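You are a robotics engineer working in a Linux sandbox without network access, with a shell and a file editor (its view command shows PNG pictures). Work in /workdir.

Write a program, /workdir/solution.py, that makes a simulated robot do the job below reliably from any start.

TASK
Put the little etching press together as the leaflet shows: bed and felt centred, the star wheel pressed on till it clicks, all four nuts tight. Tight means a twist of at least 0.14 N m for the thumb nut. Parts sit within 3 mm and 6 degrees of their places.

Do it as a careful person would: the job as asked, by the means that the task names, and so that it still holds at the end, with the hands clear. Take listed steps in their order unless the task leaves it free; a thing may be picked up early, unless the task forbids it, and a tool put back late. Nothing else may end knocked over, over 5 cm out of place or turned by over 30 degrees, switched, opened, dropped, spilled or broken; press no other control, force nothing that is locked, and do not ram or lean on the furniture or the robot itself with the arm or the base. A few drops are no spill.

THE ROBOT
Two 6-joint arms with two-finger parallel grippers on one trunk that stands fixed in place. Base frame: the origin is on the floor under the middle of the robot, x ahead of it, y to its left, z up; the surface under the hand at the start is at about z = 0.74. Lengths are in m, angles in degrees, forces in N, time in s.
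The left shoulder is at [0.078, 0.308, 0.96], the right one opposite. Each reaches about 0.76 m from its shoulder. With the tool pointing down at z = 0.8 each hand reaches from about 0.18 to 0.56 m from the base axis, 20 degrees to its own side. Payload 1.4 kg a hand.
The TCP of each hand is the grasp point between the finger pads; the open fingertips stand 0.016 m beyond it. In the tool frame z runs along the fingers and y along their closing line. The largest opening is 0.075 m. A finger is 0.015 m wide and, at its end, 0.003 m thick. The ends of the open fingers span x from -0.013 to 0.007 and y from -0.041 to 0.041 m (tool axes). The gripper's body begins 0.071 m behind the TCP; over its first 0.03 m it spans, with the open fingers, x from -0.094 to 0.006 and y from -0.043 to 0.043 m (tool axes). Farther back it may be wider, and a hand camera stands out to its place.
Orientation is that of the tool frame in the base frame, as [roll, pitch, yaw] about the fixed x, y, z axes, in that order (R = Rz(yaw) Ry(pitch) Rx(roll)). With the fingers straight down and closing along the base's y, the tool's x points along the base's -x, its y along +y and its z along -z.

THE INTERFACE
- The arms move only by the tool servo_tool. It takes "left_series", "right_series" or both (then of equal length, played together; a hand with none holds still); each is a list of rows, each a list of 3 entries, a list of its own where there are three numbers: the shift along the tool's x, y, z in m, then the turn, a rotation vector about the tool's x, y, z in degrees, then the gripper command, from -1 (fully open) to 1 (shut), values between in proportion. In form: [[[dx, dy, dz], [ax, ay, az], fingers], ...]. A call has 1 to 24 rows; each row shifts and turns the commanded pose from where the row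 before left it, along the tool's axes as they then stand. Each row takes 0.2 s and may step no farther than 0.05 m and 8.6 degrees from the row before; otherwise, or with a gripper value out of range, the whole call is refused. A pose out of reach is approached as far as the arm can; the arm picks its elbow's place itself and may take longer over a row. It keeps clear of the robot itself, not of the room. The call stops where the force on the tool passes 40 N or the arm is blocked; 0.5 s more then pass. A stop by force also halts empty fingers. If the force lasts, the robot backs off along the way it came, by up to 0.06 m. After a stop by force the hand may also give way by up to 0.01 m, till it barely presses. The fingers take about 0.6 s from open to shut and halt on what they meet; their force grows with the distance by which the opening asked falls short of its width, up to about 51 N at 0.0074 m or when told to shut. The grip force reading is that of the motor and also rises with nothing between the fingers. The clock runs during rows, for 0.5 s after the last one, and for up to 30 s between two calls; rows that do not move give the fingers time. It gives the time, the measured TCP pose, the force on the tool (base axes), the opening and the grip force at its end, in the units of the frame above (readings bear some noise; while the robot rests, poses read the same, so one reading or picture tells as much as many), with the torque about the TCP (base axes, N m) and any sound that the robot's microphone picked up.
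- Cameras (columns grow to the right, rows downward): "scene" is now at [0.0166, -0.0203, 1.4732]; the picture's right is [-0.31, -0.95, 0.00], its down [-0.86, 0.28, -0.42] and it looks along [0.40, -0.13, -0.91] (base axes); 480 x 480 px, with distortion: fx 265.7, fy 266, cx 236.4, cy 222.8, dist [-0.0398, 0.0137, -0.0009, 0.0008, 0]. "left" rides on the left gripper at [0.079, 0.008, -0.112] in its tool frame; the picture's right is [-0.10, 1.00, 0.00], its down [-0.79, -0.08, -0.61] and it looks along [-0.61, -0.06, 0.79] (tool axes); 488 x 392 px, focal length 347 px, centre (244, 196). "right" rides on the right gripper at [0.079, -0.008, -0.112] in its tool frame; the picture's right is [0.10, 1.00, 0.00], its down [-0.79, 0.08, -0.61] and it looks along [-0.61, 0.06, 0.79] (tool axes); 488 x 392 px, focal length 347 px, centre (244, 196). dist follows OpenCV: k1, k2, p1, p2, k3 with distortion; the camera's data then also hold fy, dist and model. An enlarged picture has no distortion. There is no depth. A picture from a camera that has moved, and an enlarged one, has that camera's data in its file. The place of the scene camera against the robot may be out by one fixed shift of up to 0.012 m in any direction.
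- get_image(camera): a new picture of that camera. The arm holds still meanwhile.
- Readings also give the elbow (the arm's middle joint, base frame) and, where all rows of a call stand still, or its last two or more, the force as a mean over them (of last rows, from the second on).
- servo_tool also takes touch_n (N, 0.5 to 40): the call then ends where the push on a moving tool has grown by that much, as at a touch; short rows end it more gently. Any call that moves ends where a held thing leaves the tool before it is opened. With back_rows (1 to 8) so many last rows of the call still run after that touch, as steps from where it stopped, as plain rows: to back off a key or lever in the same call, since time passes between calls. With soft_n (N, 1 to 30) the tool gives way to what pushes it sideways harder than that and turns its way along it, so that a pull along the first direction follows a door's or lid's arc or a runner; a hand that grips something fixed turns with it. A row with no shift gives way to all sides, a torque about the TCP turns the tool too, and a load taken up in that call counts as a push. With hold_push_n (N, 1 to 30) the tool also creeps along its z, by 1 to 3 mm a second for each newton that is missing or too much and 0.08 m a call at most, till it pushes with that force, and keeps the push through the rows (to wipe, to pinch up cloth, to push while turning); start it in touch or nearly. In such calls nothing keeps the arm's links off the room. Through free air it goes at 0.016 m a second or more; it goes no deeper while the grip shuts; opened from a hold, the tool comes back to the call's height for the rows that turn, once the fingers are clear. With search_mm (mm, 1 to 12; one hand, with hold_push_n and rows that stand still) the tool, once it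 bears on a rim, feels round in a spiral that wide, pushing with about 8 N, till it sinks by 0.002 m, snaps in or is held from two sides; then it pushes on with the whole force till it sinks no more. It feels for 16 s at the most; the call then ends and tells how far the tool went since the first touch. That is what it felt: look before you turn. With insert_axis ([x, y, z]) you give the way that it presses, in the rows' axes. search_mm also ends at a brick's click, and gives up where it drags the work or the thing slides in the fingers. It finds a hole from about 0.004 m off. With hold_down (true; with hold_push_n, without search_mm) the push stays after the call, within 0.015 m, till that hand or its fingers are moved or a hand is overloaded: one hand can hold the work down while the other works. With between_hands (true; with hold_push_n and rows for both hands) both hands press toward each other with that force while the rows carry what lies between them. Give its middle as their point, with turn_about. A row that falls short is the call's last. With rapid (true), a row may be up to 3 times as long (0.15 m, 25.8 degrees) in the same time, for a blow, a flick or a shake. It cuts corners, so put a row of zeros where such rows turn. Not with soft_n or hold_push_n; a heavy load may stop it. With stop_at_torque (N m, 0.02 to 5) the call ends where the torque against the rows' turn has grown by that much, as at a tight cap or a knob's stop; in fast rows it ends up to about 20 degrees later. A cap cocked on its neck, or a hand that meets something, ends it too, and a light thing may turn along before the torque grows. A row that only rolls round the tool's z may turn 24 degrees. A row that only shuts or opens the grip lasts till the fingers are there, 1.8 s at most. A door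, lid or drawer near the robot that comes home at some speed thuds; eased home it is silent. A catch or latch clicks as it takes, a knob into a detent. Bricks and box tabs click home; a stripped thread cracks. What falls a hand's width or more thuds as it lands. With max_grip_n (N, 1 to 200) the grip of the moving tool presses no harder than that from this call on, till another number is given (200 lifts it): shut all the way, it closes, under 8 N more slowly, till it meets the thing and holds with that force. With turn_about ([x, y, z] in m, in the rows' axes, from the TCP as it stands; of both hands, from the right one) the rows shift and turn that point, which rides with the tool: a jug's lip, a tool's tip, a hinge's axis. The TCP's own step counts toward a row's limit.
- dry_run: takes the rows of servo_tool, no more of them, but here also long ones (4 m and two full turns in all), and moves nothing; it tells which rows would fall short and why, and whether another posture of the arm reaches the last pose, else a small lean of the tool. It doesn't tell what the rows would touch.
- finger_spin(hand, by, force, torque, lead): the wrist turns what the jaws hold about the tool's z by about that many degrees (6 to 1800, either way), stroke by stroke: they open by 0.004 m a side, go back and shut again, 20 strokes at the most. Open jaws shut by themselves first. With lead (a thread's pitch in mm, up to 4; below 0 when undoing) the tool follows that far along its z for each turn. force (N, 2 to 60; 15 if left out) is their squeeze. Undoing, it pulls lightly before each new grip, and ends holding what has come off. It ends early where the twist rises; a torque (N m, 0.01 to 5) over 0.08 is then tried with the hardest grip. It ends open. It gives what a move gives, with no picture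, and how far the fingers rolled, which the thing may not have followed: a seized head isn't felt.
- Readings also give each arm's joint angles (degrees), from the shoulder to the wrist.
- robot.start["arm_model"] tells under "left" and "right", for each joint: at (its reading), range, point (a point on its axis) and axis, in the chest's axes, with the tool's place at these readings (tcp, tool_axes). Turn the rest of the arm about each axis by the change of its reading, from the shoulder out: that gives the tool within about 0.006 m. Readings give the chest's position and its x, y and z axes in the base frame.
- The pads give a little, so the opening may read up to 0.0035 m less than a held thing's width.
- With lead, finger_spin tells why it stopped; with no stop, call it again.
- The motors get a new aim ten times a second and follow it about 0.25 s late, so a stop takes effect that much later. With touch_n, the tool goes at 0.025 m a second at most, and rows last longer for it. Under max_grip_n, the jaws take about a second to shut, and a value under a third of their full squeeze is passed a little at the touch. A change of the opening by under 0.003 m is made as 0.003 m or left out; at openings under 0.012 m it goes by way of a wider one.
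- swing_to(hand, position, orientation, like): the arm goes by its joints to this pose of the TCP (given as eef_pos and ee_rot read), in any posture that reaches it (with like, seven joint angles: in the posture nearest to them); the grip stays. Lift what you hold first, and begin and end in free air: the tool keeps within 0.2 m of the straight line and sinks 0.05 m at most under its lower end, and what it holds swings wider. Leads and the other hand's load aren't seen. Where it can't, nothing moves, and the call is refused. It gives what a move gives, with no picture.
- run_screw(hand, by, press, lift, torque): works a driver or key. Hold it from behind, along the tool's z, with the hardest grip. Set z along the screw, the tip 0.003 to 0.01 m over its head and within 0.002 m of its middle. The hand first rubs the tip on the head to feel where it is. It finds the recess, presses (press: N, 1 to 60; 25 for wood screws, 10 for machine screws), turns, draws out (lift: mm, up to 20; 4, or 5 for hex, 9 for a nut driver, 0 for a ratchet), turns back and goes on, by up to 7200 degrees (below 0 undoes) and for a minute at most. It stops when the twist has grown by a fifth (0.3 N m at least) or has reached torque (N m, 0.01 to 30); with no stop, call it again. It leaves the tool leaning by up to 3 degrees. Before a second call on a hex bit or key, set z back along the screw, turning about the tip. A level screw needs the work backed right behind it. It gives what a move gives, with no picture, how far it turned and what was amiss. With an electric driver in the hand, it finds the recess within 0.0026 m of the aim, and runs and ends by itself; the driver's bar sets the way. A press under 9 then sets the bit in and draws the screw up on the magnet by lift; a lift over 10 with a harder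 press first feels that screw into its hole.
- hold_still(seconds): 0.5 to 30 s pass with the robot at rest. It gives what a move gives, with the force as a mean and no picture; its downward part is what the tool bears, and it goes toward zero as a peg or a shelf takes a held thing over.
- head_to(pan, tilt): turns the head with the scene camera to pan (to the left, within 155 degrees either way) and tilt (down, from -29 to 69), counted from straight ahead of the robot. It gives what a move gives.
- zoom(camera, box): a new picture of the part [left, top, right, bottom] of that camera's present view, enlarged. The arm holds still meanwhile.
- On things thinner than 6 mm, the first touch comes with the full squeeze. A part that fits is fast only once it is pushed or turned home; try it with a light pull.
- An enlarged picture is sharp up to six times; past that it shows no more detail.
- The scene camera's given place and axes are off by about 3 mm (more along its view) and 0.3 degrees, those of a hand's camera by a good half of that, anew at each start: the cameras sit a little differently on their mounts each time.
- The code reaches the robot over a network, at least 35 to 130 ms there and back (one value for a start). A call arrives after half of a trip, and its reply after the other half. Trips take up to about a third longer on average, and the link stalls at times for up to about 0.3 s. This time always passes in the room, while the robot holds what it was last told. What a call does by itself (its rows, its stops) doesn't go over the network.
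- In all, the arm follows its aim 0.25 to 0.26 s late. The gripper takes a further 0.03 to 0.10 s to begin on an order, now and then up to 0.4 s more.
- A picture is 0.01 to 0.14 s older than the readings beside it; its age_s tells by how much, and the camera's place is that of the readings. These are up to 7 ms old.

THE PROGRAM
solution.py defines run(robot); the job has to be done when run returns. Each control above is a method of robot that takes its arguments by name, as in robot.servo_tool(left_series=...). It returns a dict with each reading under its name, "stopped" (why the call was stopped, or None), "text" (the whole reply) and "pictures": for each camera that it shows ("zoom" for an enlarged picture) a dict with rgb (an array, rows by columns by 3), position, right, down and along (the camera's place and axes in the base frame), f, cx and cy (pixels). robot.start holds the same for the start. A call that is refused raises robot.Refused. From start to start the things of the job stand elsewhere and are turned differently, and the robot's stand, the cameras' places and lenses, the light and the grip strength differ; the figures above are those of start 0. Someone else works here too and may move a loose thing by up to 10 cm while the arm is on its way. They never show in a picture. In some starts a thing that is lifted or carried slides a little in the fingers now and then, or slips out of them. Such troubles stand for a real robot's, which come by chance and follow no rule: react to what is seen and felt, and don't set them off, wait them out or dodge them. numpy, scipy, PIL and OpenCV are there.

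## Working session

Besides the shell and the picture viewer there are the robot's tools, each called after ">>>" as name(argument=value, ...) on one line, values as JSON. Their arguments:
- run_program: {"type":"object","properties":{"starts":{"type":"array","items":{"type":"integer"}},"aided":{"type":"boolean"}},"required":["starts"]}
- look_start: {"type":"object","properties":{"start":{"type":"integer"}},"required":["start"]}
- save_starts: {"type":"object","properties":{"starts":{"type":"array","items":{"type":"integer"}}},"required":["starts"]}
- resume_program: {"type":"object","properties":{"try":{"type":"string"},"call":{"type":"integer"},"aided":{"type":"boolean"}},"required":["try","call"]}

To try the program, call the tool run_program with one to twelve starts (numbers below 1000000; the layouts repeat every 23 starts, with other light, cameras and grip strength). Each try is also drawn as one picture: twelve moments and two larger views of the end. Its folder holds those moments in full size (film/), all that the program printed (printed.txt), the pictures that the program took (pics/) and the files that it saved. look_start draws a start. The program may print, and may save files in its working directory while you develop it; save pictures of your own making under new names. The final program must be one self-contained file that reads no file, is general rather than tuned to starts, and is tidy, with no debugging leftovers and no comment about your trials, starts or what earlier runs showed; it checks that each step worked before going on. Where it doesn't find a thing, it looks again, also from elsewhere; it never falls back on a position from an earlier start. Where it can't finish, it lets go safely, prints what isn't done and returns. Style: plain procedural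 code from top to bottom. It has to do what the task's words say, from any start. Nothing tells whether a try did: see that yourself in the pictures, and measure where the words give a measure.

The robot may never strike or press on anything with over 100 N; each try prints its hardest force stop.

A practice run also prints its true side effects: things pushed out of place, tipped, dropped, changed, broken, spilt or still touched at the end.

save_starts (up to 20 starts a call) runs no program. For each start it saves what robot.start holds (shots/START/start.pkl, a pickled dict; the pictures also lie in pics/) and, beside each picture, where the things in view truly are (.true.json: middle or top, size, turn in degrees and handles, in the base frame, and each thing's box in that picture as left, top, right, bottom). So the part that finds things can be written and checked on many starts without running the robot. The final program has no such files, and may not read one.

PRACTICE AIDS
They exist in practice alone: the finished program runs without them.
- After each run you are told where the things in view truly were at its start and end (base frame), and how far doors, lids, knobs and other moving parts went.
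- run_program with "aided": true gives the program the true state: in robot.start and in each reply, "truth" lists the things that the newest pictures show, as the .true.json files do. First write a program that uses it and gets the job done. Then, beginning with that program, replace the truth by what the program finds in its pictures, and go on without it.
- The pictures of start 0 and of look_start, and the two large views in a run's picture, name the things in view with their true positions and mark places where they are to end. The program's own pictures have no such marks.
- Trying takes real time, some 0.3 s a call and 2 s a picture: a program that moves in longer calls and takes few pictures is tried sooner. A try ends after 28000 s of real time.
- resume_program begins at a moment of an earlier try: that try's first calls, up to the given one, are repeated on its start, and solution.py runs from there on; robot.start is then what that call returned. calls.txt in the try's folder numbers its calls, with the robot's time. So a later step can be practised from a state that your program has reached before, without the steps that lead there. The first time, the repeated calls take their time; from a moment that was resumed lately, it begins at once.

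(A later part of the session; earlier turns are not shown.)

View /workdir/runs/034_start0/film.png

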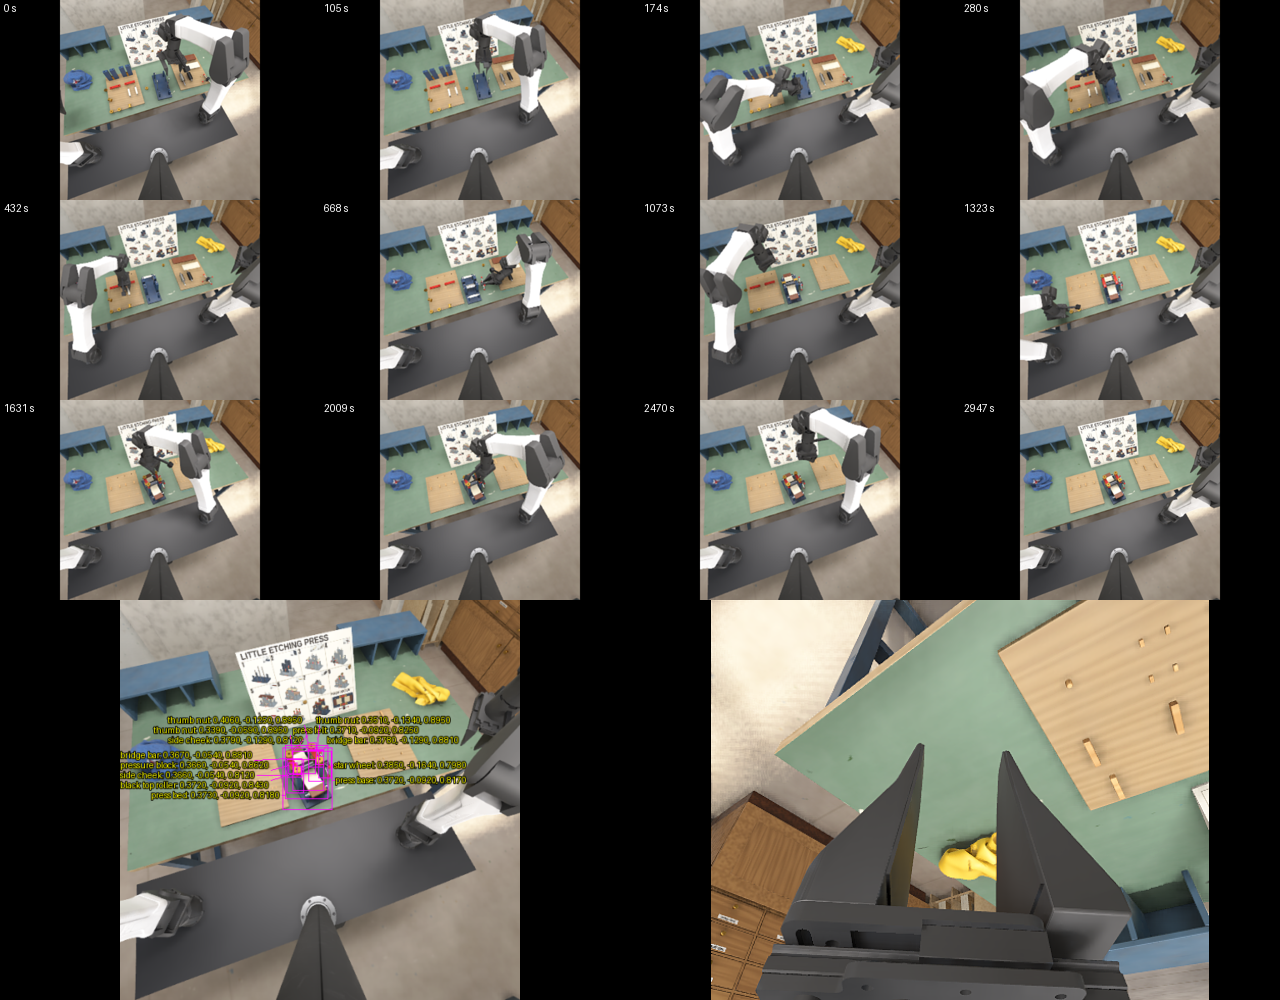

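```bash
cd /workdir; cat > S.sh <<'E'
#!/bin/bash
# compact story of a run
grep -E "^\[" runs/$1_start$2/printed.txt | grep -vE "^\S+ \S+    (slide|see)|\] (measure|arrive|checkpoint|line_up|stroke|together|press |register|END)|stops so far|STOP servo_tool stopped in row [0-9]+ \(\w+ hand\): (touch|the torque)|${3:-XXXX}" | sed -E 's/\[\x27.*\x27\]$//; s/array//; s/servo_tool //; s/ +/ /g' | cut -c1-${W:-130}
E
chmod +x S.sh; for s in 0 2; do echo "=== $s"; ./S.sh 034 $s "screw|no way to turn" | head -120; done
```

```text
=== 0
[32 t74] [[12.81 12.81]
[32 t74] better_stances [([368., -80., 0.]), array([338., -80., 0.])] 
[42 t122] grip nut right True cost 6.7 open 22.7 hold [ -1. 0. 16. 23. 178. -0.] lean 0 
[52 t142] put_down [ 552. -236. 747. 0. 0. 120.] 
[52 t142] set_aside True nut cpu6
[52 t142] better_stances [([368., -80., 0.]), array([338., -80., 0.])] 
[67 t180] grip base left True cost 6.0 open 18.0 hold [-78. 43. 51. 98. 98. -45.] lean 50 
[78 t199] grip base right True cost 4.0 open 9.9 hold [ 76. -35. 56. 0. 180. 0.] lean 0 
[89 t217] haul miss [-1.2 -5.9 0. -0. -0. 0.5] cpu3
[89 t217] better_stances [] 
[101 t243] grip cheek left True cost 1.3 open 32.3 hold [-23. 5. 111. 116. 116. -21.] lean 21 
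[120 t274] lower True drop 0.0 miss [-0.3 -0.4 -2.2 0.1 0. -0.2] 
[124 t278] release 0 [('cheek', ([-0.5, -0.3, -0. , -0.1, 0.1, -0.7]))] 
[134 t296] grip cheek left True cost 2.6 open 32.4 hold [-23. 7. 109. 104. 104. -38.] lean 41 
[154 t329] lower True drop 0.0 miss [ 0.3 0.1 -1.7 -0.3 -0.2 -0.1] 
[158 t334] release 1 [('cheek', ([-1.1, 0.9, -1.4, 0. , 0.3, -0.9]))] 
[172 t370] grip guide right True cost 8.5 open 12.6 hold [ 0. 2. 15. 122. 122. -11.] lean 9 
[190 t400] lower True drop 0.0 miss [-0.5 0.1 0.8 -0.3 0. -0.5] 
[194 t403] release 0 [('guide', ([-0.4, -0.2, -0.4, 0.6, 0. , 0.2]))] 
[206 t430] grip guide left True cost 7.1 open 12.3 hold [ 0. -1. 15. 127. 127. -0.] lean 1 
[221 t452] lower False drop 0.0 miss [-1.1 -1.3 -8.8 -2.9 0. -0.3] 
[239 t485] lower False drop 0.0 miss [ 0.1 -1.1 -8.5 -1.7 0. 0.2] 
[253 t505] lower False drop 0.0 miss [ 0.2 -2.9 -9.4 -2. 0. 0.1] 
[265 t520] lower True drop 0.0 miss [-0. 0. -0.5 -1.6 0. -0.2] 
[269 t524] release 1 [('guide', ([-0.6, -0.3, -0.5, 0.5, 0. , 0.1]))] 
[282 t554] grip drive right True cost 17.4 open 29.4 hold [ 0. -11. 12. -122. 122. 11.] lean 10 
[298 t580] lower True drop 38.0 miss [ -0.2 -0.6 -35.7 -0.1 0. -0.5] 
[303 t586] release 0 [('drive', ([-0.5, 1. , 1. , 1.1, 0. , -0.1]))] 
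[315 t612] grip wheel right True cost 6.5 open 20.5 hold [ -5. 5. 31. 54. 131. -20.] lean 40 
[330 t637] lower False drop 0.0 miss [ 2.1 11.7 0.3 0.2 0. 0.8] 
[349 t689] STOP stopped in row 10 (right hand): it sank and bears again, or is held from two sides
[349 t689] TEXT the right tool went since the first touch: [0.0022, 0.0109, 0.0021]
[349 t689] push_in stopped in row 10 (right hand): it sank and bears again, or (8,) F [-0.88 -8.04 -0.06] T [0.15 0. 0.08] miss [-
[352 t690] lower True drop 0.0 miss [ 0.4 0.3 -1.2 -1.7 0. 0.2] cpu3
[369 t720] hold_down True F [ 0.2 0.79 21.4 ] 
[374 t726] TEXT heard: snap
[385 t746] release 0 [('wheel', ([ 0. , 1.2, 0.1, -0.3, 0. , 0.1]))] 
[397 t771] grip bed right True cost 3.7 open 55.5 hold [ 55. 0. 12. 0. -180. 0.] lean 1 
[413 t796] lower True drop 0.0 miss [ 0.7 0. -2.1 -1.7 0.7 0.1] 
[417 t802] release 0 [('wheel', ([-0. , 1.1, -0. , -0.3, 0. , 0.1]))] 
[429 t827] grip felt right True cost 11.3 open 53.7 hold [ -57. 0. 15. -180. 0. 0.] lean 1 
[446 t855] lower True drop 4.0 miss [-1.7 1.4 -6.2 -0. 1. -0.1] 
[462 t872] release 0 [('wheel', ([-0.1, 1.2, -0. , -0.3, 0. , 0.1]))] 
[472 t893] grip top right True cost 3.1 open 29.3 hold [ 0. 5. 11. 116. 116. -21.] lean 21 
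[488 t920] lower True drop 6.0 miss [-0.6 -0.8 -3.3 0.1 0. -1. ] 
[493 t925] release 0 [('wheel', ([-0.1, 1.2, -0. , -0.3, 0. , 0.2]))] 
[505 t947] grip block right True cost 0.8 open 22.1 hold [ -2. 0. 17. 0. 180. 0.] lean 0 
[521 t970] lower False drop 3.0 miss [ 0.7 0.8 -17. -0.3 -0.3 0.2] 
[537 t998] lower True drop 3.0 miss [-0.7 0.1 -1.9 -0.4 1. 0.4] 
[541 t1002] release 0 [('block', ([-0.6, -0.2, 0. , -0.1, 1.7, 0.1]))] 
[554 t1032] grip block left True cost 3.2 open 21.9 hold [ 7. -0. 19. -174. 0. 47.] lean 28 
[572 t1062] lower True drop 0.0 miss [-1.9 0.4 0.7 0.1 0.6 -0. ] 
[576 t1065] release 1 [('block', ([-0.6, -0.2, 0. , -0.1, 1.6, 0.1]))] 
[587 t1085] grip bridge left True cost 7.9 open 14.9 hold [ 15. 0. 14. -179. -0. 16.] lean 8 
[604 t1110] lower True drop 0.0 miss [ 0. -0.3 -0.3 0. 0.5 -0.2] 
[608 t1113] release 0 [('block', ([-0.6, -0.2, 0. , -0.1, 1.6, 0.1]))] 
[618 t1131] grip bridge left True cost 10.2 open 15.0 hold [ 19. -0. 15. -174. -0. 47.] lean 29 
[633 t1155] lower False drop 0.0 miss [ -0.5 0.6 -17.8 0.3 1. -0. ] 
[649 t1185] lower True drop 0.0 miss [-0.7 -1. -1.8 0.7 0.3 -1.1] 
[657 t1204] release 1 [('block', ([-0.6, -0.2, -0. , -0.1, 1.6, 0.1]))] 
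[669 t1227] grip nut right True cost 5.3 open 22.4 hold [ -3. 1. 16. 22. 169. -2.] lean 11 
[685 t1250] lower True drop 9.0 miss [ 1.1 0.4 -9.4 0.4 4.8 0. ] 
[690 t1257] release 0 [('nut', ([-0.7, 0.2, -6.9, -0.3, 0.1, 0. ]))] 
[702 t1284] grip nut left True cost 8.1 open 22.4 hold [ 2. 6. 14. 126. 96. -34.] lean 11 
[717 t1303] lower True drop 9.0 miss [-1.1 -1.3 -9.6 -0.2 -3. 0. ] 
[722 t1310] release 1 [('nut', ([-0.8, 0.1, -6.9, -0.3, 0.1, 0. ]))] 
[723 t1314] TEXT left hand out of reach, approached as far as the arm can: row 1 (row 1: the arm can't take that pose from this po
[726 t1323] grip nut left False cost 6.2 open 34.4 hold [ -1. -3. 16. -105. 136. 9.] lean 9 
[738 t1346] grip nut left True cost 6.2 open 22.7 hold [ -1. 3. 16. 105. 136. -9.] lean 9 
[739 t1348] STOP stopped in row 7 (left hand): the held thing left the tool
[741 t1354] TROUBLE the nut slipped out of the left hand 
[771 t1383] grip nut left True cost 6.2 open 22.7 hold [ 2. 2. 16. 162. 67. -14.] lean 9 
[787 t1404] lower True drop 9.0 miss [ 0.3 0.1 -8.6 0.1 -0.2 0. ] 
[792 t1413] release 2 [('nut', ([-0.8, 0.2, -6.9, -0.3, 0.1, 0. ]))] 
[802 t1434] grip nut left True cost 8.6 open 22.7 hold [ -1. -5. 15. -99. 129. 18.] lean 21 
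[820 t1456] lower True drop 9.0 miss [ -1.1 -0.5 -11.4 0.3 0.6 0. ] 
[823 t1464] TEXT left hand out of reach, approached as far as the arm can: row 4 (row 4: joint 4 at its end (1 is at the shoulder)
[829 t1480] TROUBLE the nut does not sit right 
[840 t1500] grip nut right True cost 3.0 open 22.6 hold [ 1. -2. 10. 143. -110. 0.] lean 0 
[841 t1502] STOP stopped in row 7 (right hand): the held thing left the tool
[841 t1502] TROUBLE the nut slipped out of the right hand 
[858 t1530] grip nut right True cost 3.0 open 22.7 hold [ -2. -1. 10. 23. -178. 0.] lean 1 
[859 t1533] STOP stopped in row 7 (right hand): the held thing left the tool
[859 t1533] TROUBLE the nut slipped out of the right hand 
[1095 t2083] centre [[-5.3, 1.3, 0.0], [-6.4, 1.8, 0.0]]
[1142 t2158] centre [[1.4, -1.4, 0.0], [-0.4, -0.6, 0.0]]
[1168 t2215] centre [[2.0, -1.0, 0.0], [-0.1, 0.1, 0.0]]
[1203 t2282] centre [[0.1, -0.2, 0.0], [-1.8, -0.0, 0.0]]
[1505 t2947] centre [[0.1, -0.1, 0.0], [-1.8, 0.2, 0.0]]
[1505 t2947] cpu 379 rss 696
=== 2
[33 t71] [[ 0. 0. ]
[33 t71] better_stances [([452., 30., 30.]), array([452., 50., 15.])] 
[46 t131] grip nut left True cost 7.5 open 22.7 hold [ -0. -0. 16. -69. 166. 0.] lean 1 
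[56 t148] put_down [ 444. 496. 747. -0. -0. -120.] 
[56 t148] set_aside True nut cpu5
[56 t148] better_stances [([452., 30., 30.]), array([452., 50., 15.])] 
[67 t169] grip base left True cost 6.0 open 17.9 hold [ 78. 43. 51. 98. 98. -45.] lean 50 
[77 t189] grip base right True cost 4.7 open 9.9 hold [-84. -35. 62. 0. 150. -0.] lean 30 
[88 t208] haul miss [13.5 0.3 -0. -0. -0. -1.3] 
[88 t208] better_stances [] 
[100 t235] grip cheek left True cost 2.6 open 32.3 hold [-23. 7. 109. 104. 104. -38.] lean 39 
[118 t264] lower True drop 0.0 miss [ 0.1 0.5 -0.1 -0.1 0.1 -0.4] 
[122 t268] release 0 [('cheek', ([-0.5, 0.5, -0.2, 0.3, -0.2, -1. ]))] 
[131 t284] grip cheek left True cost 2.6 open 32.3 hold [-23. 7. 109. 104. 104. -38.] lean 39 
[148 t310] lower True drop 0.0 miss [-1.3 0. 0.3 -0.5 0.1 0.1] 
[152 t315] release 1 [('cheek', ([-0.8, 0.3, -0. , 0.3, -0.1, -0. ]))] 
[161 t330] grip guide left True cost 10.7 open 12.3 hold [ 0. 5. 14. 116. 116. -21.] lean 19 
[176 t350] lower True drop 0.0 miss [-0.4 0.4 -0.6 -0.9 0. 0.2] 
[180 t354] release 0 [('guide', ([-0.7, 0.4, -0.9, -1.6, 0. , 0.1]))] 
[189 t369] grip guide left True cost 10.2 open 12.2 hold [ 0. -1. 15. 127. 127. -0.] lean 3 
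[204 t389] lower True drop 0.0 miss [ 0.2 -0.4 -0.2 -0.7 0. 0.3] 
[208 t393] release 1 [('guide', ([-0.6, 0.6, -0.8, -1.6, 0. , 0.1]))] 
[221 t424] grip drive right True cost 17.4 open 29.4 hold [ 0. -11. 12. -122. 122. 11.] lean 11 
[237 t449] lower True drop 38.0 miss [ -0.5 -0.5 -38. 0.7 0. -0.1] 
[242 t455] release 0 [('drive', ([ 0.6, 1.7, -0.4, 1.1, 0. , -0.1]))] 
[252 t476] grip wheel right True cost 8.0 open 20.6 hold [ -5. 5. 29. 50. 122. -24.] lean 50 
[268 t501] lower True drop 0.0 miss [-0.7 1.5 -0.5 0.1 0. -0. ] 
[284 t528] hold_down True F [-0.44 0.21 20.53] 
[290 t536] TEXT heard: snap
[301 t554] release 0 [('wheel', ([-0.4, -0.5, -1.7, -0. , 0. , -0.2]))] 
[301 t554] set_aside False bed 
[312 t576] draw_nearer True [ 629. -260. 762. -1. -0. 65.] 
[316 t583] set_aside False bed 
[316 t583] draw_nearer False [ 635. -262. 758. -0. 0. 69.] 
[316 t583] set_aside False bed 
[326 t604] grip felt right True cost 57.9 open 53.3 hold [ -63. 0. 15. -180. 0. 0.] lean 0 
[335 t616] put_down [ 504. -500. 742. 0. 0. 60.] 
[335 t616] set_aside True felt 
[347 t640] grip bed right True cost 15.8 open 55.2 hold [-65. 0. 12. 0. 140. -0.] lean 40 
[365 t674] lower False drop 0.0 miss [-30.8 -9.7 -61.8 3. 3.6 -9.1] 
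[387 t716] lower True drop 0.0 miss [-3.8 2. 0.2 0.2 0.4 0.4] cpu3
[408 t738] release 0 [('wheel', ([-0.3, -0.4, -1.8, 0. , 0. , -0.2]))] 
[408 t738] set_aside False felt 
[420 t764] draw_nearer True [ 496. -493. 744. -0. 1. 45.] 
[435 t789] grip felt right True cost 20.9 open 53.6 hold [-63. 0. 13. 0. 150. -0.] lean 31 
[450 t816] lower True drop 4.0 miss [ 0.2 0.8 -2.6 -0.1 -0.3 -0.1] 
[454 t820] release 0 [('wheel', ([-0.3, -0.4, -1.8, 0. , 0. , -0.2]))] 
[464 t840] grip top right True cost 4.5 open 29.3 hold [ 0. 11. 12. 122. 122. -11.] lean 11 
[479 t864] lower True drop 3.0 miss [ 0.1 -0.3 -5.1 0. 0. -0. ] 
[483 t869] release 0 [('wheel', ([-0.1, -0.4, -1.8, 0. , 0. , -0.2]))] 
[495 t899] grip block left True cost 0.8 open 21.8 hold [ -2. 0. 17. 0. 180. 0.] lean 2 
[511 t921] lower False drop 0.0 miss [-0.7 1.5 -6.1 0.8 -0.4 0.2] 
[528 t954] lower True drop 0.0 miss [-0.5 -0.2 1.8 -0. 0.4 -0.4] 
[532 t958] release 0 [('block', ([-0.6, -0.4, 0.9, 0.2, -2.9, -0.6]))] 
[544 t982] grip block left True cost 7.7 open 18.9 hold [ 0. 16. 20. 110. 110. -30.] lean 29 
[560 t1005] lower True drop 6.0 miss [ 0.2 1.4 -5.6 0.4 0.6 -0.6] 
[564 t1009] release 1 [('block', ([-0.5, -0. , -0.9, -0.4, -0.5, -0.2]))] 
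[574 t1027] grip bridge left True cost 7.3 open 14.8 hold [ -1. 0. 14. 0. 180. 0.] lean 1 
[590 t1053] lower True drop 0.0 miss [-0.6 0.1 -0.2 0.2 0.4 -0.2] 
[594 t1056] release 0 [('block', ([-0.6, 0. , -0.9, -0.4, -0.5, -0.2]))] 
[605 t1078] grip bridge left True cost 31.6 open 15.1 hold [ 1. -0. 14. -180. 0. 0.] lean 1 
[614 t1089] put_down [569. 331. 761. -0. -1. 88.] 
[614 t1089] set_aside True bridge cpu4
[623 t1102] grip bridge left True cost 31.0 open 14.8 hold [ 1. 0. 14. 180. 0. 0.] lean 1 
[633 t1118] put_down [ 504. 244. 754. -0. -0. -120.] 
[633 t1118] set_aside True bridge cpu3
[633 t1118] set_aside False bridge 
[633 t1118] draw_nearer False [ 503. 245. 755. -0. 0. -120.] 
[633 t1118] set_aside False bridge 
[642 t1140] grip nut left True cost 7.7 open 22.5 hold [ -1. -0. 16. -23. 178. 0.] lean 0 
[651 t1153] put_down [444. 592. 747. 0. 0. 120.] 
[651 t1153] set_aside True nut cpu5
[651 t1153] set_aside False bridge 
[651 t1153] draw_nearer False [ 503. 245. 755. -0. 0. -120.] 
[651 t1153] set_aside False bridge 
[651 t1153] TROUBLE no way to take the bridge 
[661 t1180] grip bridge right False cost 26.4 open 27.3 hold [-23. 2. 12. 12. 130. -4.] lean 57 
[678 t1214] grip bridge left True cost 28.8 open 14.8 hold [ 1. 0. 17. 0. 180. 0.] lean 8 
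[687 t1224] put_down [432. 256. 754. 0. 0. 60.] 
[687 t1224] set_aside True bridge cpu4
[699 t1256] grip bridge right True cost 23.2 open 14.7 hold [-21. 0. 14. 0. 140. -0.] lean 41 
[713 t1274] lower True drop 0.0 miss [-1.6 0. 0.2 -0.8 0.5 -0. ] 
[717 t1278] release 1 [('block', ([-0.6, 0. , -0.9, -0.4, -0.6, -0.1]))] 
[728 t1305] grip nut left True cost 5.3 open 22.5 hold [ 3. 1. 16. 177. 23. -15.] lean 9 
[743 t1325] lower True drop 9.0 miss [-0.4 0.2 -9.9 -0. -0.1 0. ] 
[752 t1346] TROUBLE the nut does not sit right 
[781 t1368] grip nut left True cost 5.4 open 22.5 hold [ -2. -2. 16. -65. 158. 6.] lean 10 
[796 t1386] lower True drop 9.0 miss [ 0.3 -0.5 -8.6 0.1 0.2 0. ] 
[801 t1394] release 0 [('nut', ([-0.2, -0.1, -7.6, -0.2, -0.2, 0. ]))] 
[811 t1413] grip nut left True cost 7.9 open 22.7 hold [ -1. -5. 15. -99. 129. 18.] lean 20 
[825 t1430] lower True drop 9.0 miss [ 0.2 -0.6 -9.8 -0.1 -0.1 0. ] 
[830 t1437] release 1 [('nut', ([-0.2, -0.2, -7.6, -0.2, -0.1, 0. ]))] 
[831 t1440] TEXT left hand out of reach, approached as far as the arm can: row 1 (row 1: the arm can't take that pose from this po
[834 t1446] grip nut left False cost 11.7 open 40.7 hold [ 2. 2. 16. 162. 67. -14.] lean 18 
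[849 t1471] grip nut left True cost 14.2 open 22.5 hold [ -0. -1. 16. -110. 143. 0.] lean 49 
[866 t1496] lower True drop 9.0 miss [-0.2 0.3 -8.2 0.3 0.1 0. ] 
[872 t1506] release 2 [('nut', ([-0.8, -1.7, -6.8, 0.2, -0.4, 0. ]))] 
[872 t1506] set_aside False nut 
[872 t1506] TROUBLE no way to take the nut 
[876 t1519] set_aside False nut cpu4
[876 t1519] TROUBLE no way to take the nut 
[878 t1519] set_aside False nut 
[878 t1519] TROUBLE no way to take the nut 
[880 t1519] set_aside False nut 
[880 t1519] TROUBLE no way to take the nut 
[882 t1519] set_aside False nut cpu3
[882 t1519] TROUBLE no way to take the nut 
[882 t1519] cpu 285 rss 590
```

```bash
cd /workdir && ls && wc -l src/*.py && cat S.sh L.sh && ls runs | tail -12
```

```text
L.sh
S.sh
build.py
dev
ed.py
lint.py
mon.sh
mont.py
pics
runs
shots
solution.py
src
src_033
start0
   214 src/10_geometry.py
   112 src/20_parts.py
    66 src/30_arm.py
   184 src/40_filter.py
   241 src/50_vision.py
   339 src/55_find.py
   293 src/60_motion.py
   177 src/65_survey.py
   239 src/70_grasp.py
   165 src/72_stance.py
   244 src/75_skills.py
   152 src/80_base.py
   239 src/85_seat.py
   210 src/87_fasten.py
    59 src/90_job.py
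  2934 total
#!/bin/bash
# compact story of a run
grep -E "^\[" runs/$1_start$2/printed.txt | grep -vE "^\S+ \S+    (slide|see)|\] (measure|arrive|checkpoint|line_up|stroke|together|press |register|END)|stops so far|STOP servo_tool stopped in row [0-9]+ \(\w+ hand\): (touch|the torque)|${3:-XXXX}" | sed -E 's/\[\x27.*\x27\]$//; s/array//; s/servo_tool //; s/ +/ /g' | cut -c1-${W:-130}
#!/bin/bash
# L.sh run start [pattern-to-drop]
grep -vE "^\S+ \S+    (slide|see)|^  |^Traceback|^<run_path>|${3:-XXXX}" runs/$1_start$2/printed.txt | cut -c1-${W:-165}
033_start12
033_start13
033_start17
033_start9
034_start0
034_start15
034_start2
034_start4
034_start5
034_start6
034_start8
034_start9
```

```bash
cd /workdir && cat src/85*.py
```

```text
# ---------------------------------------------------------------- bringing parts to their seats

LAYERS = ('bed', 'felt')


def true_seat(kind, seat):
    """A seat, shifted sideways as far as the parts that form it are seen to be off their own places."""
    offsets = []
    for host in mounted():
        if (kind, host.kind) == ('felt', 'bed'):
            return shift((spot(host.T) - spot(host.T).clip(-1, 1)) * X) @ seat
        if (kind, host.kind) == ('wheel', 'drive'):
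            offsets.append(spot(host.T, -70 * Y) - spot(SEATS['drive'][0], -70 * Y))
        elif kind in ('drive', 'top', 'block') and host.kind == 'cheek' and spot(host.T)[1] * spot(seat)[1] > -500:
            offsets.append(spot(host.T, 112 * Z) - spot(SEATS['cheek'][host.number], 112 * Z))
    return shift(np.mean(offsets or [0 * Z], axis=0).clip(-1.5, 1.5) * (way_out(kind) == 0)) @ seat


def seat_miss(part, seat):
    """The step from where a part is to its seat, in the base's axes."""
    T, seat = inverse(where(world.base)) @ where(part), true_seat(part.kind, seat)
    miss = between(nearest_twin(part.kind, T, seat), seat)
    if part.kind in ROLLERS + ('nut', 'wheel'):
        miss[5 if part.kind == 'nut' else 4] = 0
    return miss


def height_over(part, seat):
    return -seat_miss(part, seat)[:3] @ way_out(part.kind)


def off_line(part, seat):
    """How far a part is to the side of the line along which it goes to its seat."""
    return norm(np.cross(seat_miss(part, seat)[:3], way_out(part.kind)))


def over_seat(arm, seat, height):
    """The pose of the tool that holds its load so far out from a seat."""
    kind = arm.load.kind
    return where(world.base) @ shift(height * way_out(kind)) @ true_seat(kind, seat) @ inverse(arm.load.T)


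def measure(part, seat, cameras):
    """Look at a part, its seat and the press around that; say whether the part was seen."""
    points = np.concatenate([apply(T, part.shape.corners) for T in (where(part), where(world.base) @ seat)])
    kinds = ('cheek', 'drive', 'bridge') + LAYERS * (part.kind in LAYERS)
    near = [neighbour for neighbour in mounted() if neighbour is not part and neighbour.kind in kinds]
    return any([part in look(camera, [world.base] + near + [part], points, 25) for camera in cameras])


def best_view(arm, part):
    """A free pose of the tool from which its camera sees most of a part."""
    points, views = apply(where(part), part.shape.probes), []
    for aside, pitch in itertools.product((0, -45, 45), (-20, 5, 30)):
        try:
            tool = vantage(arm, points.mean(0), 200 + part.shape.radius, aside, pitch)
        except Trouble:
            continue
        seen = in_sight(points, spot(tool @ arm.camera.T), [(shape, T, 0.5) for shape, T in obstacles(arm, [part])])
        views.append((seen.mean() - norm(spot(tool) - points.mean(0)) / 2000, tool))
    return max(views, key=lambda view: view[0])[1] if views else None


def second_look(arm, part, seat):
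    """Have an empty hand look at a part and its seat from the side; say whether the part was seen."""
    tool = best_view(arm, part)
    if tool is None:
        return False
    travel(arm, tool)
    seen = measure(part, seat, [arm.camera])
    park(arm)
    return seen


def line_up(arm, seat, run_up, aside):
    """Bring the load, by sight, to just outside the press on its line to a seat, or so far aside of that."""
    part, height = arm.load, ENTRY[arm.load.kind] + 3.5
    if not run_up.count:
        arrive(arm, over_seat(arm, seat, height + 6), run_up)
        measure(part, seat, [arm.camera, world.scene])
    for attempt in range(5):
        arrive(arm, over_seat(arm, aside @ seat, height), run_up)
        if not attempt:
            measure(part, seat, [arm.camera, world.scene])
        if off_line(part, aside @ seat) < 0.6 + 0.15 * attempt and abs(height_over(part, seat) - height) < 2.5:
            return


def push_in(arm, push, **options):
    """Push the load toward its seat with a force."""
    axis = arm.tool[:3, :3].T @ where(world.base)[:3, :3] @ -way_out(arm.load.kind)
    return servo([(arm, [arm.aim] * 10)], hold_push_n=push, insert_axis=axis.tolist(), **options)


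def after_contact(arm, seat):
    """See how far out from its seat the load is, now that it may have been pushed about."""
    unsettle(arm)
    loosen(arm.load, six(0.3, 0.5))
    measure(arm.load, seat, [arm.camera, world.scene])
    return height_over(arm.load, seat)


def lower(arm, plan, aside, searching):
    """Move the load on until it is near enough to its seat to be let go; False if it gets stuck."""
    kind = arm.load.kind
    inside = max(ENTRY[kind] - 13, plan.drop or -2.5)
    stuck = feel_toward(arm, over_seat(arm, aside @ plan.seat, inside), 1.6)
    if not stuck and inside > (plan.drop or -2.5):
        stuck = feel_toward(arm, over_seat(arm, plan.seat, plan.drop or -2.5), 5, 14)
    reached = np.inf
    while (height := after_contact(arm, plan.seat)) > plan.drop + (2 if stuck else 3.5):
        if height > reached - 2:
            return False
        reached = height
        if stuck and (height > ENTRY[kind] - 5 or kind == 'block'):
            if not searching:
                return False
            push_in(arm, 8, search_mm=7)
        stuck = feel_toward(arm, over_seat(arm, plan.seat, plan.drop or -2.5), 3, 14)
    return True


def lay_true(arm, plan):
    """Lift the bed or the felt a little and lay it down anew, until it is in the middle."""
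    aside = np.zeros(3)
    for _ in range(4):
        if off_line(arm.load, plan.seat) < 1:
            return
        slide(arm, over_seat(arm, shift(aside) @ plan.seat, plan.drop + 10), 4)
        feel_toward(arm, over_seat(arm, shift(aside) @ plan.seat, plan.drop or -1), 3)
        after_contact(arm, plan.seat)
        aside += seat_miss(arm.load, plan.seat)[:3] * [0.6, 0.3, 0]


def insert(arm, plan):
    """Bring the load into its seat; after each failure, try again a little to another side."""
    part, entry, out = arm.load, ENTRY[arm.load.kind], way_out(arm.load.kind)
    travel(arm, over_seat(arm, plan.seat, entry + 18))
    measure(part, plan.seat, [arm.camera])
    run_up = plan_run_up(arm, arm.tool, where(world.base)[:3, :3] @ out)
    near, far = circle(0 * Z, out, 1.3, 5)[0][[0, 2, 4, 1, 3]], circle(0 * Z, out, 2.2, 6)[0][[0, 3, 1, 4, 2, 5]]
    for attempt, aside in enumerate(shift([0 * Z, 0 * Z, *near, 0 * Z, *far])):
        if attempt in (1, 7):
            second_look(other(arm), part, plan.seat)
        line_up(arm, plan.seat, run_up, aside)
        if lower(arm, plan, aside, attempt >= dict(wheel=1, block=2).get(part.kind, 7)):
            return
        slide(arm, over_seat(arm, plan.seat, entry + 10), 5)
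        unsettle(arm)
        run_up.count = 0
    raise Trouble(f'the {part.kind} does not go in')


def sits(part, number):
    """Whether a part is in a seat; a nut or the wheel may still have some way to go on its rod."""
    seat = SEATS[part.kind][number]
    miss, height = seat_miss(part, seat), height_over(part, seat)
    deep = abs(height) < 2.5 or 0 < height < dict(nut=12, wheel=7).get(part.kind, 0)
    return deep and off_line(part, seat) < 2.2 and norm(miss[3:]) < dict(bridge=9, nut=9, wheel=6).get(part.kind, 4)


def unseat(part):
    attach(part, None)
    part.seated, part.number, part.snug, part.tight = False, None, False, False


def release(arm, plan, number):
    """Let go of a part at its seat and check that it sits there."""
    part = arm.load
    let_go(arm, world.base)
    withdraw(arm)
    if part.kind == 'nut':
        plan.seat = shift(height_over(part, plan.seat) * Z) @ plan.seat
    restart(part, where(world.base) @ plan.seat, six(1.5, 2), world.base)
    part.found = measure(part, plan.seat, [arm.camera, world.scene])
    if not part.found or not sits(part, number):
        part.found = second_look(arm, part, plan.seat)
    if not part.found or not sits(part, number):
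        unseat(part)
        raise Trouble(f'the {part.kind} does not sit right')
    part.seated, part.number = True, number


def fetch(loose, number):
    """Take one of some loose parts such that it can go to a seat; return the arm and the plan, or None for now."""
    options = [(pick, part) for part in loose for pick in direct_picks(part, number, where(part))[:4]]
    for pick, part in sorted(options, key=lambda option: option[0].cost):
        if seat_plan(pick.arm, part, number, pick.square, pick.width):
            if not take(part, pick):
                return None
            plan = seat_plan(pick.arm, part, number, inverse(part.T), pick.width)
            return (pick.arm, plan) if plan else stow(pick.arm)
    get_at(loose[0], shunned_by_base(), where(world.base))


def advance(kind):
    """Do the next thing that brings a part of a kind nearer to its seat."""
    find_missing()
    loose = [part for part in loose_parts() if part.kind == kind]
    if not loose:
        for part in parts_of(kind):
            part.sought = False
        raise Trouble(f'a {kind} is not to be found')
    for part, number in itertools.product(loose, open_seats(kind)):
        if sits(part, number):
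            attach(part, world.base)
            part.seated, part.number = True, number
            return
    strays = blockers(where(world.base)[None], kind == 'wheel')
    if strays and strays[0].kind != kind:
        return get_at(strays[0], shunned_by_base(), where(world.base))
    number = open_seats(kind)[0]
    fetched = fetch(strays[:1] or loose, number)
    if fetched:
        arm, plan = fetched
        world.clicked &= kind != 'wheel'
        insert(arm, plan)
        if kind in LAYERS:
            lay_true(arm, plan)
        if kind == 'wheel':
            press_home(arm, plan.seat)
        if kind == 'nut':
            start_thread(arm)
        release(arm, plan, number)


def mount(kind):
    """Bring all parts of a kind to their seats."""
    for _ in range(5 * len(SEATS[kind]) + 5):
        if open_seats(kind):
            advance(kind)
    if open_seats(kind):
        raise Trouble(f'no headway with the {kind}')
    if kind == 'wheel' and not world.clicked:
        press_again(parts_of('wheel')[0])
        if not world.clicked:
            raise Trouble('the wheel does not click')
```

```bash
cd /workdir && cat src/87*.py src/90*.py
```

```text
# ---------------------------------------------------------------- the wheel and the nuts

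NUT_WIDTH, NUT_OPENING, PITCH = 23.2, 32.0, 1.0

# The twists (N m) at which a nut counts as snug and as tight, and what the joints' friction adds to a reading.
SNUG, TIGHT, DRAG = 0.12, 0.2, 0.09


def hold_down(arm, shunned):
    """Press the base onto the table with an empty hand, clear of the shunned shapes; False if it cannot get there."""
    tools = where(world.base) @ braces()[0]
    costs = reach_cost(arm, tools, [40 * Z]) + braces()[1]
    costs += room_cost(lifted(tools, 8), np.full(len(tools), BRACE_OPENING - 7), obstacles(arm), [20 * Z, 45 * Z])
    costs += (30 - clearance(gripper_shape(BRACE_OPENING), tools, shunned, 30)) / 3
    for i in cheapest(costs, 1):
        set_fingers(arm, BRACE_OPENING)
        travel(arm, lifted(tools[i], 45))
        look(arm.camera, [world.base] + parts_of('cheek'))
        steer(arm, lifted(where(world.base) @ braces()[0][i], 30), 1.5)
        steer(arm, lifted(where(world.base) @ braces()[0][i], 7), 1.5)
        slide(arm, lifted(arm.tool, -10), 3, touch_n=8)
        servo([(arm, [arm.aim] * 8)], hold_push_n=25, hold_down=True)
        return True
    return False


def press(arm, most):
    """Push the wheel along its shaft, harder and harder until it clicks, and ease off again.

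    Each joint is given its share of the push, so that the soft wrist keeps its angles and the wheel stays straight.
    """
    wrist, start, trim = STIFFNESS < 1, arm.read, np.zeros(6)
    for push in np.arange(6, most + 1, 4):
        trim += 0.8 * (start - arm.read)
        aim = np.where(wrist, start + trim, arm.read) + push * push_lead(arm, arm.read, where(world.base))
        poses = in_rows(arm, [forward(arm, aim)])
        stopped = servo([(arm, poses + poses[-1:] * 2)])
        log('press', push, stopped, 'F', arm.force, 'T', arm.torque, 'moved', (arm.read - start).round(1), 'lead', (aim - arm.read).round(1), between(forward(arm, start), forward(arm, arm.read)).round(1))
        if stopped or world.clicked or norm(spot(forward(arm, arm.read)) - spot(forward(arm, start))) > 25:
            break
    slack = np.where(wrist, start, arm.read - 0.3 * push * push_lead(arm, arm.read, where(world.base)))
    servo([(arm, in_rows(arm, forward(arm, np.linspace(solve(arm, arm.aim), slack, 10)[1:])))])


def press_home(arm, seat):
    """Press the wheel on until it clicks, with the other hand holding the base down if a light push does not do."""
    for most in (18, 42, 42):
        if world.clicked:
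            return
        lead = push_lead(arm, arm.read, where(world.base))
        aims = [(gripper_shape(22), forward(arm, true_joints(arm) + push * lead)) for push in (0, 12, 24, 36)]
        braced = most > 20 and hold_down(other(arm), aims)
        press(arm, most)
        if braced:
            withdraw(other(arm))
            park(other(arm))
        loosen(world.base, six((2, 0.01), (0.01, 1)))
        after_contact(arm, seat)


def press_again(wheel):
    """Take hold of the wheel on its shaft and press it home."""
    B, T = where(world.base), where(wheel)
    options = [pick for arm in world.arms for pick in picks(arm, wheel, T, grasps('wheel').costs, 100)]
    costs = np.array([pick.own + work_cost(pick.arm, 'wheel', B, inverse(B) @ T @ pick.hold[None])[0] for pick in options])
    for i in cheapest(costs, 1):
        if grip(wheel, options[i]):
            wheel.seated, seat = False, SEATS['wheel'][0] @ symmetries('wheel', True)
            seat = seat[(seat[:, :3, :3] * (inverse(B) @ T)[:3, :3]).sum((1, 2)).argmax()]
            press_home(options[i].arm, seat)
            release(options[i].arm, Record(seat=seat), 0)


def start_thread(arm):
    """Turn the nut in the hand onto its rod, as far as the wrist goes."""
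    B = where(world.base)
    tools = lifted(B, -1.5) @ about_rod(inverse(B) @ arm.tool, np.arange(1, 25) * 7.5)
    free = (leeway(arm, tools) > 2) & (room_along(arm, solve(arm, tools), 3, False) > 1)
    follow(arm, tools[:max(np.r_[free, False].argmin(), 4)])


def stroke_for(nut):
    """The best stroke on a nut that is right down: the arm, its tool's first pose in the base's frame and the angle."""
    way, B, found = ways('nut', nut.number), where(world.base), []
    for arm, angle in itertools.product(world.arms, (60, 90, 120)):
        costs = work_cost(arm, 'nut', B, way.tools, angle) + grasps('nut').costs[way.index] + 400 / angle
        for i in cheapest(costs, 25):
            tools = B @ about_rod(way.tools[i], np.arange(0, angle + 1, 15))
            room = room_cost(tools, np.full(len(tools), NUT_WIDTH + 2), obstacles(arm, [nut]), [12 * Z]).max()
            found.append(Record(cost=costs[i] + room, arm=arm, tool=way.tools[i], angle=angle))
    for i in cheapest(np.array([stroke.cost for stroke in found]), 1):
        return found[i]
    raise Trouble('no way to turn a nut')


def at_nut(nut, stroke, angles=0.0):
    """The poses of the tool, so far into a stroke, at a nut as it is seen now."""
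    return where(world.base) @ shift(spot(nut.T) - spot(SEATS['nut'][nut.number])) @ about_rod(stroke.tool, angles)


def reach_nut(nut, stroke):
    """Bring the open fingers round a nut on its rod."""
    arm, seat = stroke.arm, SEATS['nut'][nut.number]
    use(arm)
    set_fingers(arm, NUT_OPENING)
    travel(arm, hover_above(arm, at_nut(nut, stroke), NUT_OPENING))
    if not measure(nut, seat, [arm.camera]):
        if not second_look(arm, nut, seat):
            unseat(nut)
            nut.found = False
            raise Trouble('a nut has gone from its rod')
        travel(arm, hover_above(arm, at_nut(nut, stroke), NUT_OPENING))
    steer(arm, lifted(at_nut(nut, stroke), 17), 1.5, 1)
    look(arm.camera, [nut])
    steer(arm, lifted(at_nut(nut, stroke), 14), 1.2)
    if feel_toward(arm, at_nut(nut, stroke), 3):
        raise Trouble('the fingers do not get round a nut')


def turn_nut(nut, stroke, angles, squeeze, torque):
    """Grip a nut, turn it, let go and turn back; say whether it held against the torque."""
    arm = stroke.arm
    steer(arm, at_nut(nut, stroke), 1.5, 1)
    tools = at_nut(nut, stroke, angles)
    arm.aim, arm.fingers = forward(arm, arm.read), 1.0
    stopped = follow(arm, tools, max_grip_n=squeeze, stop_at_torque=torque)
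    misses, twist = between(tools, arm.tool), arm.torque[2]
    reached = norm(misses[:, 3:]).argmin()
    log('stroke', nut.number, squeeze, torque, 'STOP' if stopped else '-', angles[reached], arm.torque, arm.force, f'open {arm.opening:.1f}', misses[reached].round(1), f'h {height_over(nut, SEATS["nut"][nut.number]):.2f}')
    if arm.opening < NUT_WIDTH - 4:
        raise Trouble('the fingers came off a nut')
    if norm(misses[reached, :3]) > 5 or stopped and any(word in stopped for word in ('limit', 'short', 'left the', 'blocked')):
        set_fingers(arm, NUT_OPENING)
        raise Trouble('a stroke on a nut went astray')
    arm.fingers = fingers_for(NUT_OPENING)
    follow(arm, at_nut(nut, stroke, np.linspace(angles[reached], 0, int(angles[reached] / 8) + 2)))
    nut.T = nudge(nut.T, -angles[reached] * np.r_[PITCH / 360 * Z, Z])
    loosen(nut, six((0.1, 0.3), (0.3, 8)))
    look(arm.camera, [nut])
    return bool(stopped) or twist > torque + DRAG


def screw(number, down_to):
    """Turn the nut on a rod until it is down to a height over its seat, or tight; briskly, but slowly once it is snug."""
    mount('nut')
    nut = next(nut for nut in parts_of('nut') if nut.number == number)
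    stroke, seat, limit = stroke_for(nut), SEATS['nut'][number], SNUG
    reach_nut(nut, stroke)
    nut.tight = False
    for _ in range(60):
        if nut.tight or height_over(nut, seat) < down_to:
            break
        if nut.snug:
            nut.tight = turn_nut(nut, stroke, np.arange(0, 43, 2.), 200, TIGHT)
        elif turn_nut(nut, stroke, np.arange(0, stroke.angle + 1, 7.5), 30, limit):
            nut.snug, limit = height_over(nut, seat) < 4, limit + 0.04
    withdraw(stroke.arm)


def off_centre():
    """How far the bed and the felt are from the middle of the press, in the base's axes."""
    return np.array([spot(part.T) * [1, 1, 0] for part in mounted() if part.kind in LAYERS])


def watch_bed(moved, mm):
    """Allow for the bed and the felt having moved by about so much, give or take so many mm along the press."""
    for part in mounted():
        if part.kind in LAYERS:
            part.T = shift(moved * [1, 1, 0]) @ part.T
            loosen(part, np.array([1, 0.3, 0.05, 0.05, 0.05, 0.2]) * mm)


def slide_bed(bed, pick):
    """Take the bed by its sides, and slide it to the middle by sight."""
    arm = pick.arm
    if not reach_for(bed, pick):
        return
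    set_fingers(arm, 0, max_grip_n=25)
    moved, stopped = 0 * Z, None
    for _ in range(8):
        watch_bed(moved, 1.5)
        measure(bed, SEATS['bed'][0], [arm.camera, world.scene])
        miss, axes, before = -off_centre().mean(0), where(world.base)[:3, :3], spot(arm.tool)
        if norm(miss) < 0.7 or stopped:
            break
        stopped = slide(arm, shift(axes @ miss) @ arm.tool, 1, touch_n=14)
        moved = axes.T @ (spot(arm.tool) - before)
    servo([(arm, [nudge(arm.aim, 0.7 * between(arm.aim, forward(arm, arm.read)))])])
    set_fingers(arm, pick.width + 9)
    withdraw(arm)


def centre_bed(within):
    """Look whether the bed and the felt are still in the middle, and slide them back there if not."""
    bed = parts_of('bed')[0]
    for count in range(4):
        watch_bed(0 * Z, 2)
        for arm in world.arms:
            park(arm)
        measure(bed, SEATS['bed'][0], [world.scene])
        any(second_look(arm, bed, SEATS['bed'][0]) for arm in world.arms[::1 if spot(where(bed))[1] > 0 else -1])
        log('centre', off_centre().round(1).tolist())
        if norm(off_centre()).max() < within or norm(off_centre().mean(0)) < 0.8 or count == 3:
            return
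        options = [pick for arm in world.arms for pick in picks(arm, bed, where(bed), grasps('bed').costs)]
        if not options:
            raise Trouble('no way to take hold of the bed')
        slide_bed(bed, min(options, key=lambda pick: pick.cost))


# ---------------------------------------------------------------- the job

def free_hands():
    """Put down what the hands hold, and take them out of the way."""
    for arm in world.arms:
        if room_along(arm, true_joints(arm)[None])[0] < 12:
            withdraw(arm)
        if arm.load:
            stow(arm)
        park(arm)


def attempt(step, *arguments, tries=6):
    """Run a step, and after each trouble free the hands and run it again; False if it never gets through."""
    for count in range(tries):
        try:
            if count:
                free_hands()
            step(*arguments)
            return True
        except Exception as trouble:
            print('Trouble:', trouble)
    return False


def set_down(arm):
    """Lower a load that finds no better place until it bears on something, and leave it there."""
    feel_toward(arm, lifted(arm.tool, TABLE - apply(where(arm.load), arm.load.shape.corners)[:, 2].min()), 4)
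    let_go(arm, None)
    withdraw(arm)


def undone():
    """What is not done, in words."""
    left = [f'a {kind} is not in its place' for kind in SEATS if open_seats(kind)]
    left += ['the wheel has not clicked'] * (not world.clicked)
    left += [f'the {kind} is not in the middle' for kind, off in zip(LAYERS, off_centre()) if norm(off) > 3]
    return left + ['a nut is not tight' for nut in parts_of('nut') if not nut.tight]


def run(robot):
    wake(robot)
    list_parts()
    if attempt(get_ready, tries=3):
        attempt(place_base, tries=4)
        if all(attempt(mount, kind) for kind in SEATS):
            for number in range(len(RODS)):
                attempt(screw, number, 3.2)
            attempt(centre_bed, 1.6, tries=3)
            for number in 2 * list(range(len(RODS))):
                attempt(screw, number, -np.inf)
            attempt(centre_bed, 2.5, tries=2)
    if not attempt(free_hands, tries=3):
        for arm in world.arms:
            if arm.load:
                attempt(set_down, arm, tries=1)
    print('Not done: ' + '; '.join(undone()) if undone() else 'The press is put together.')
```

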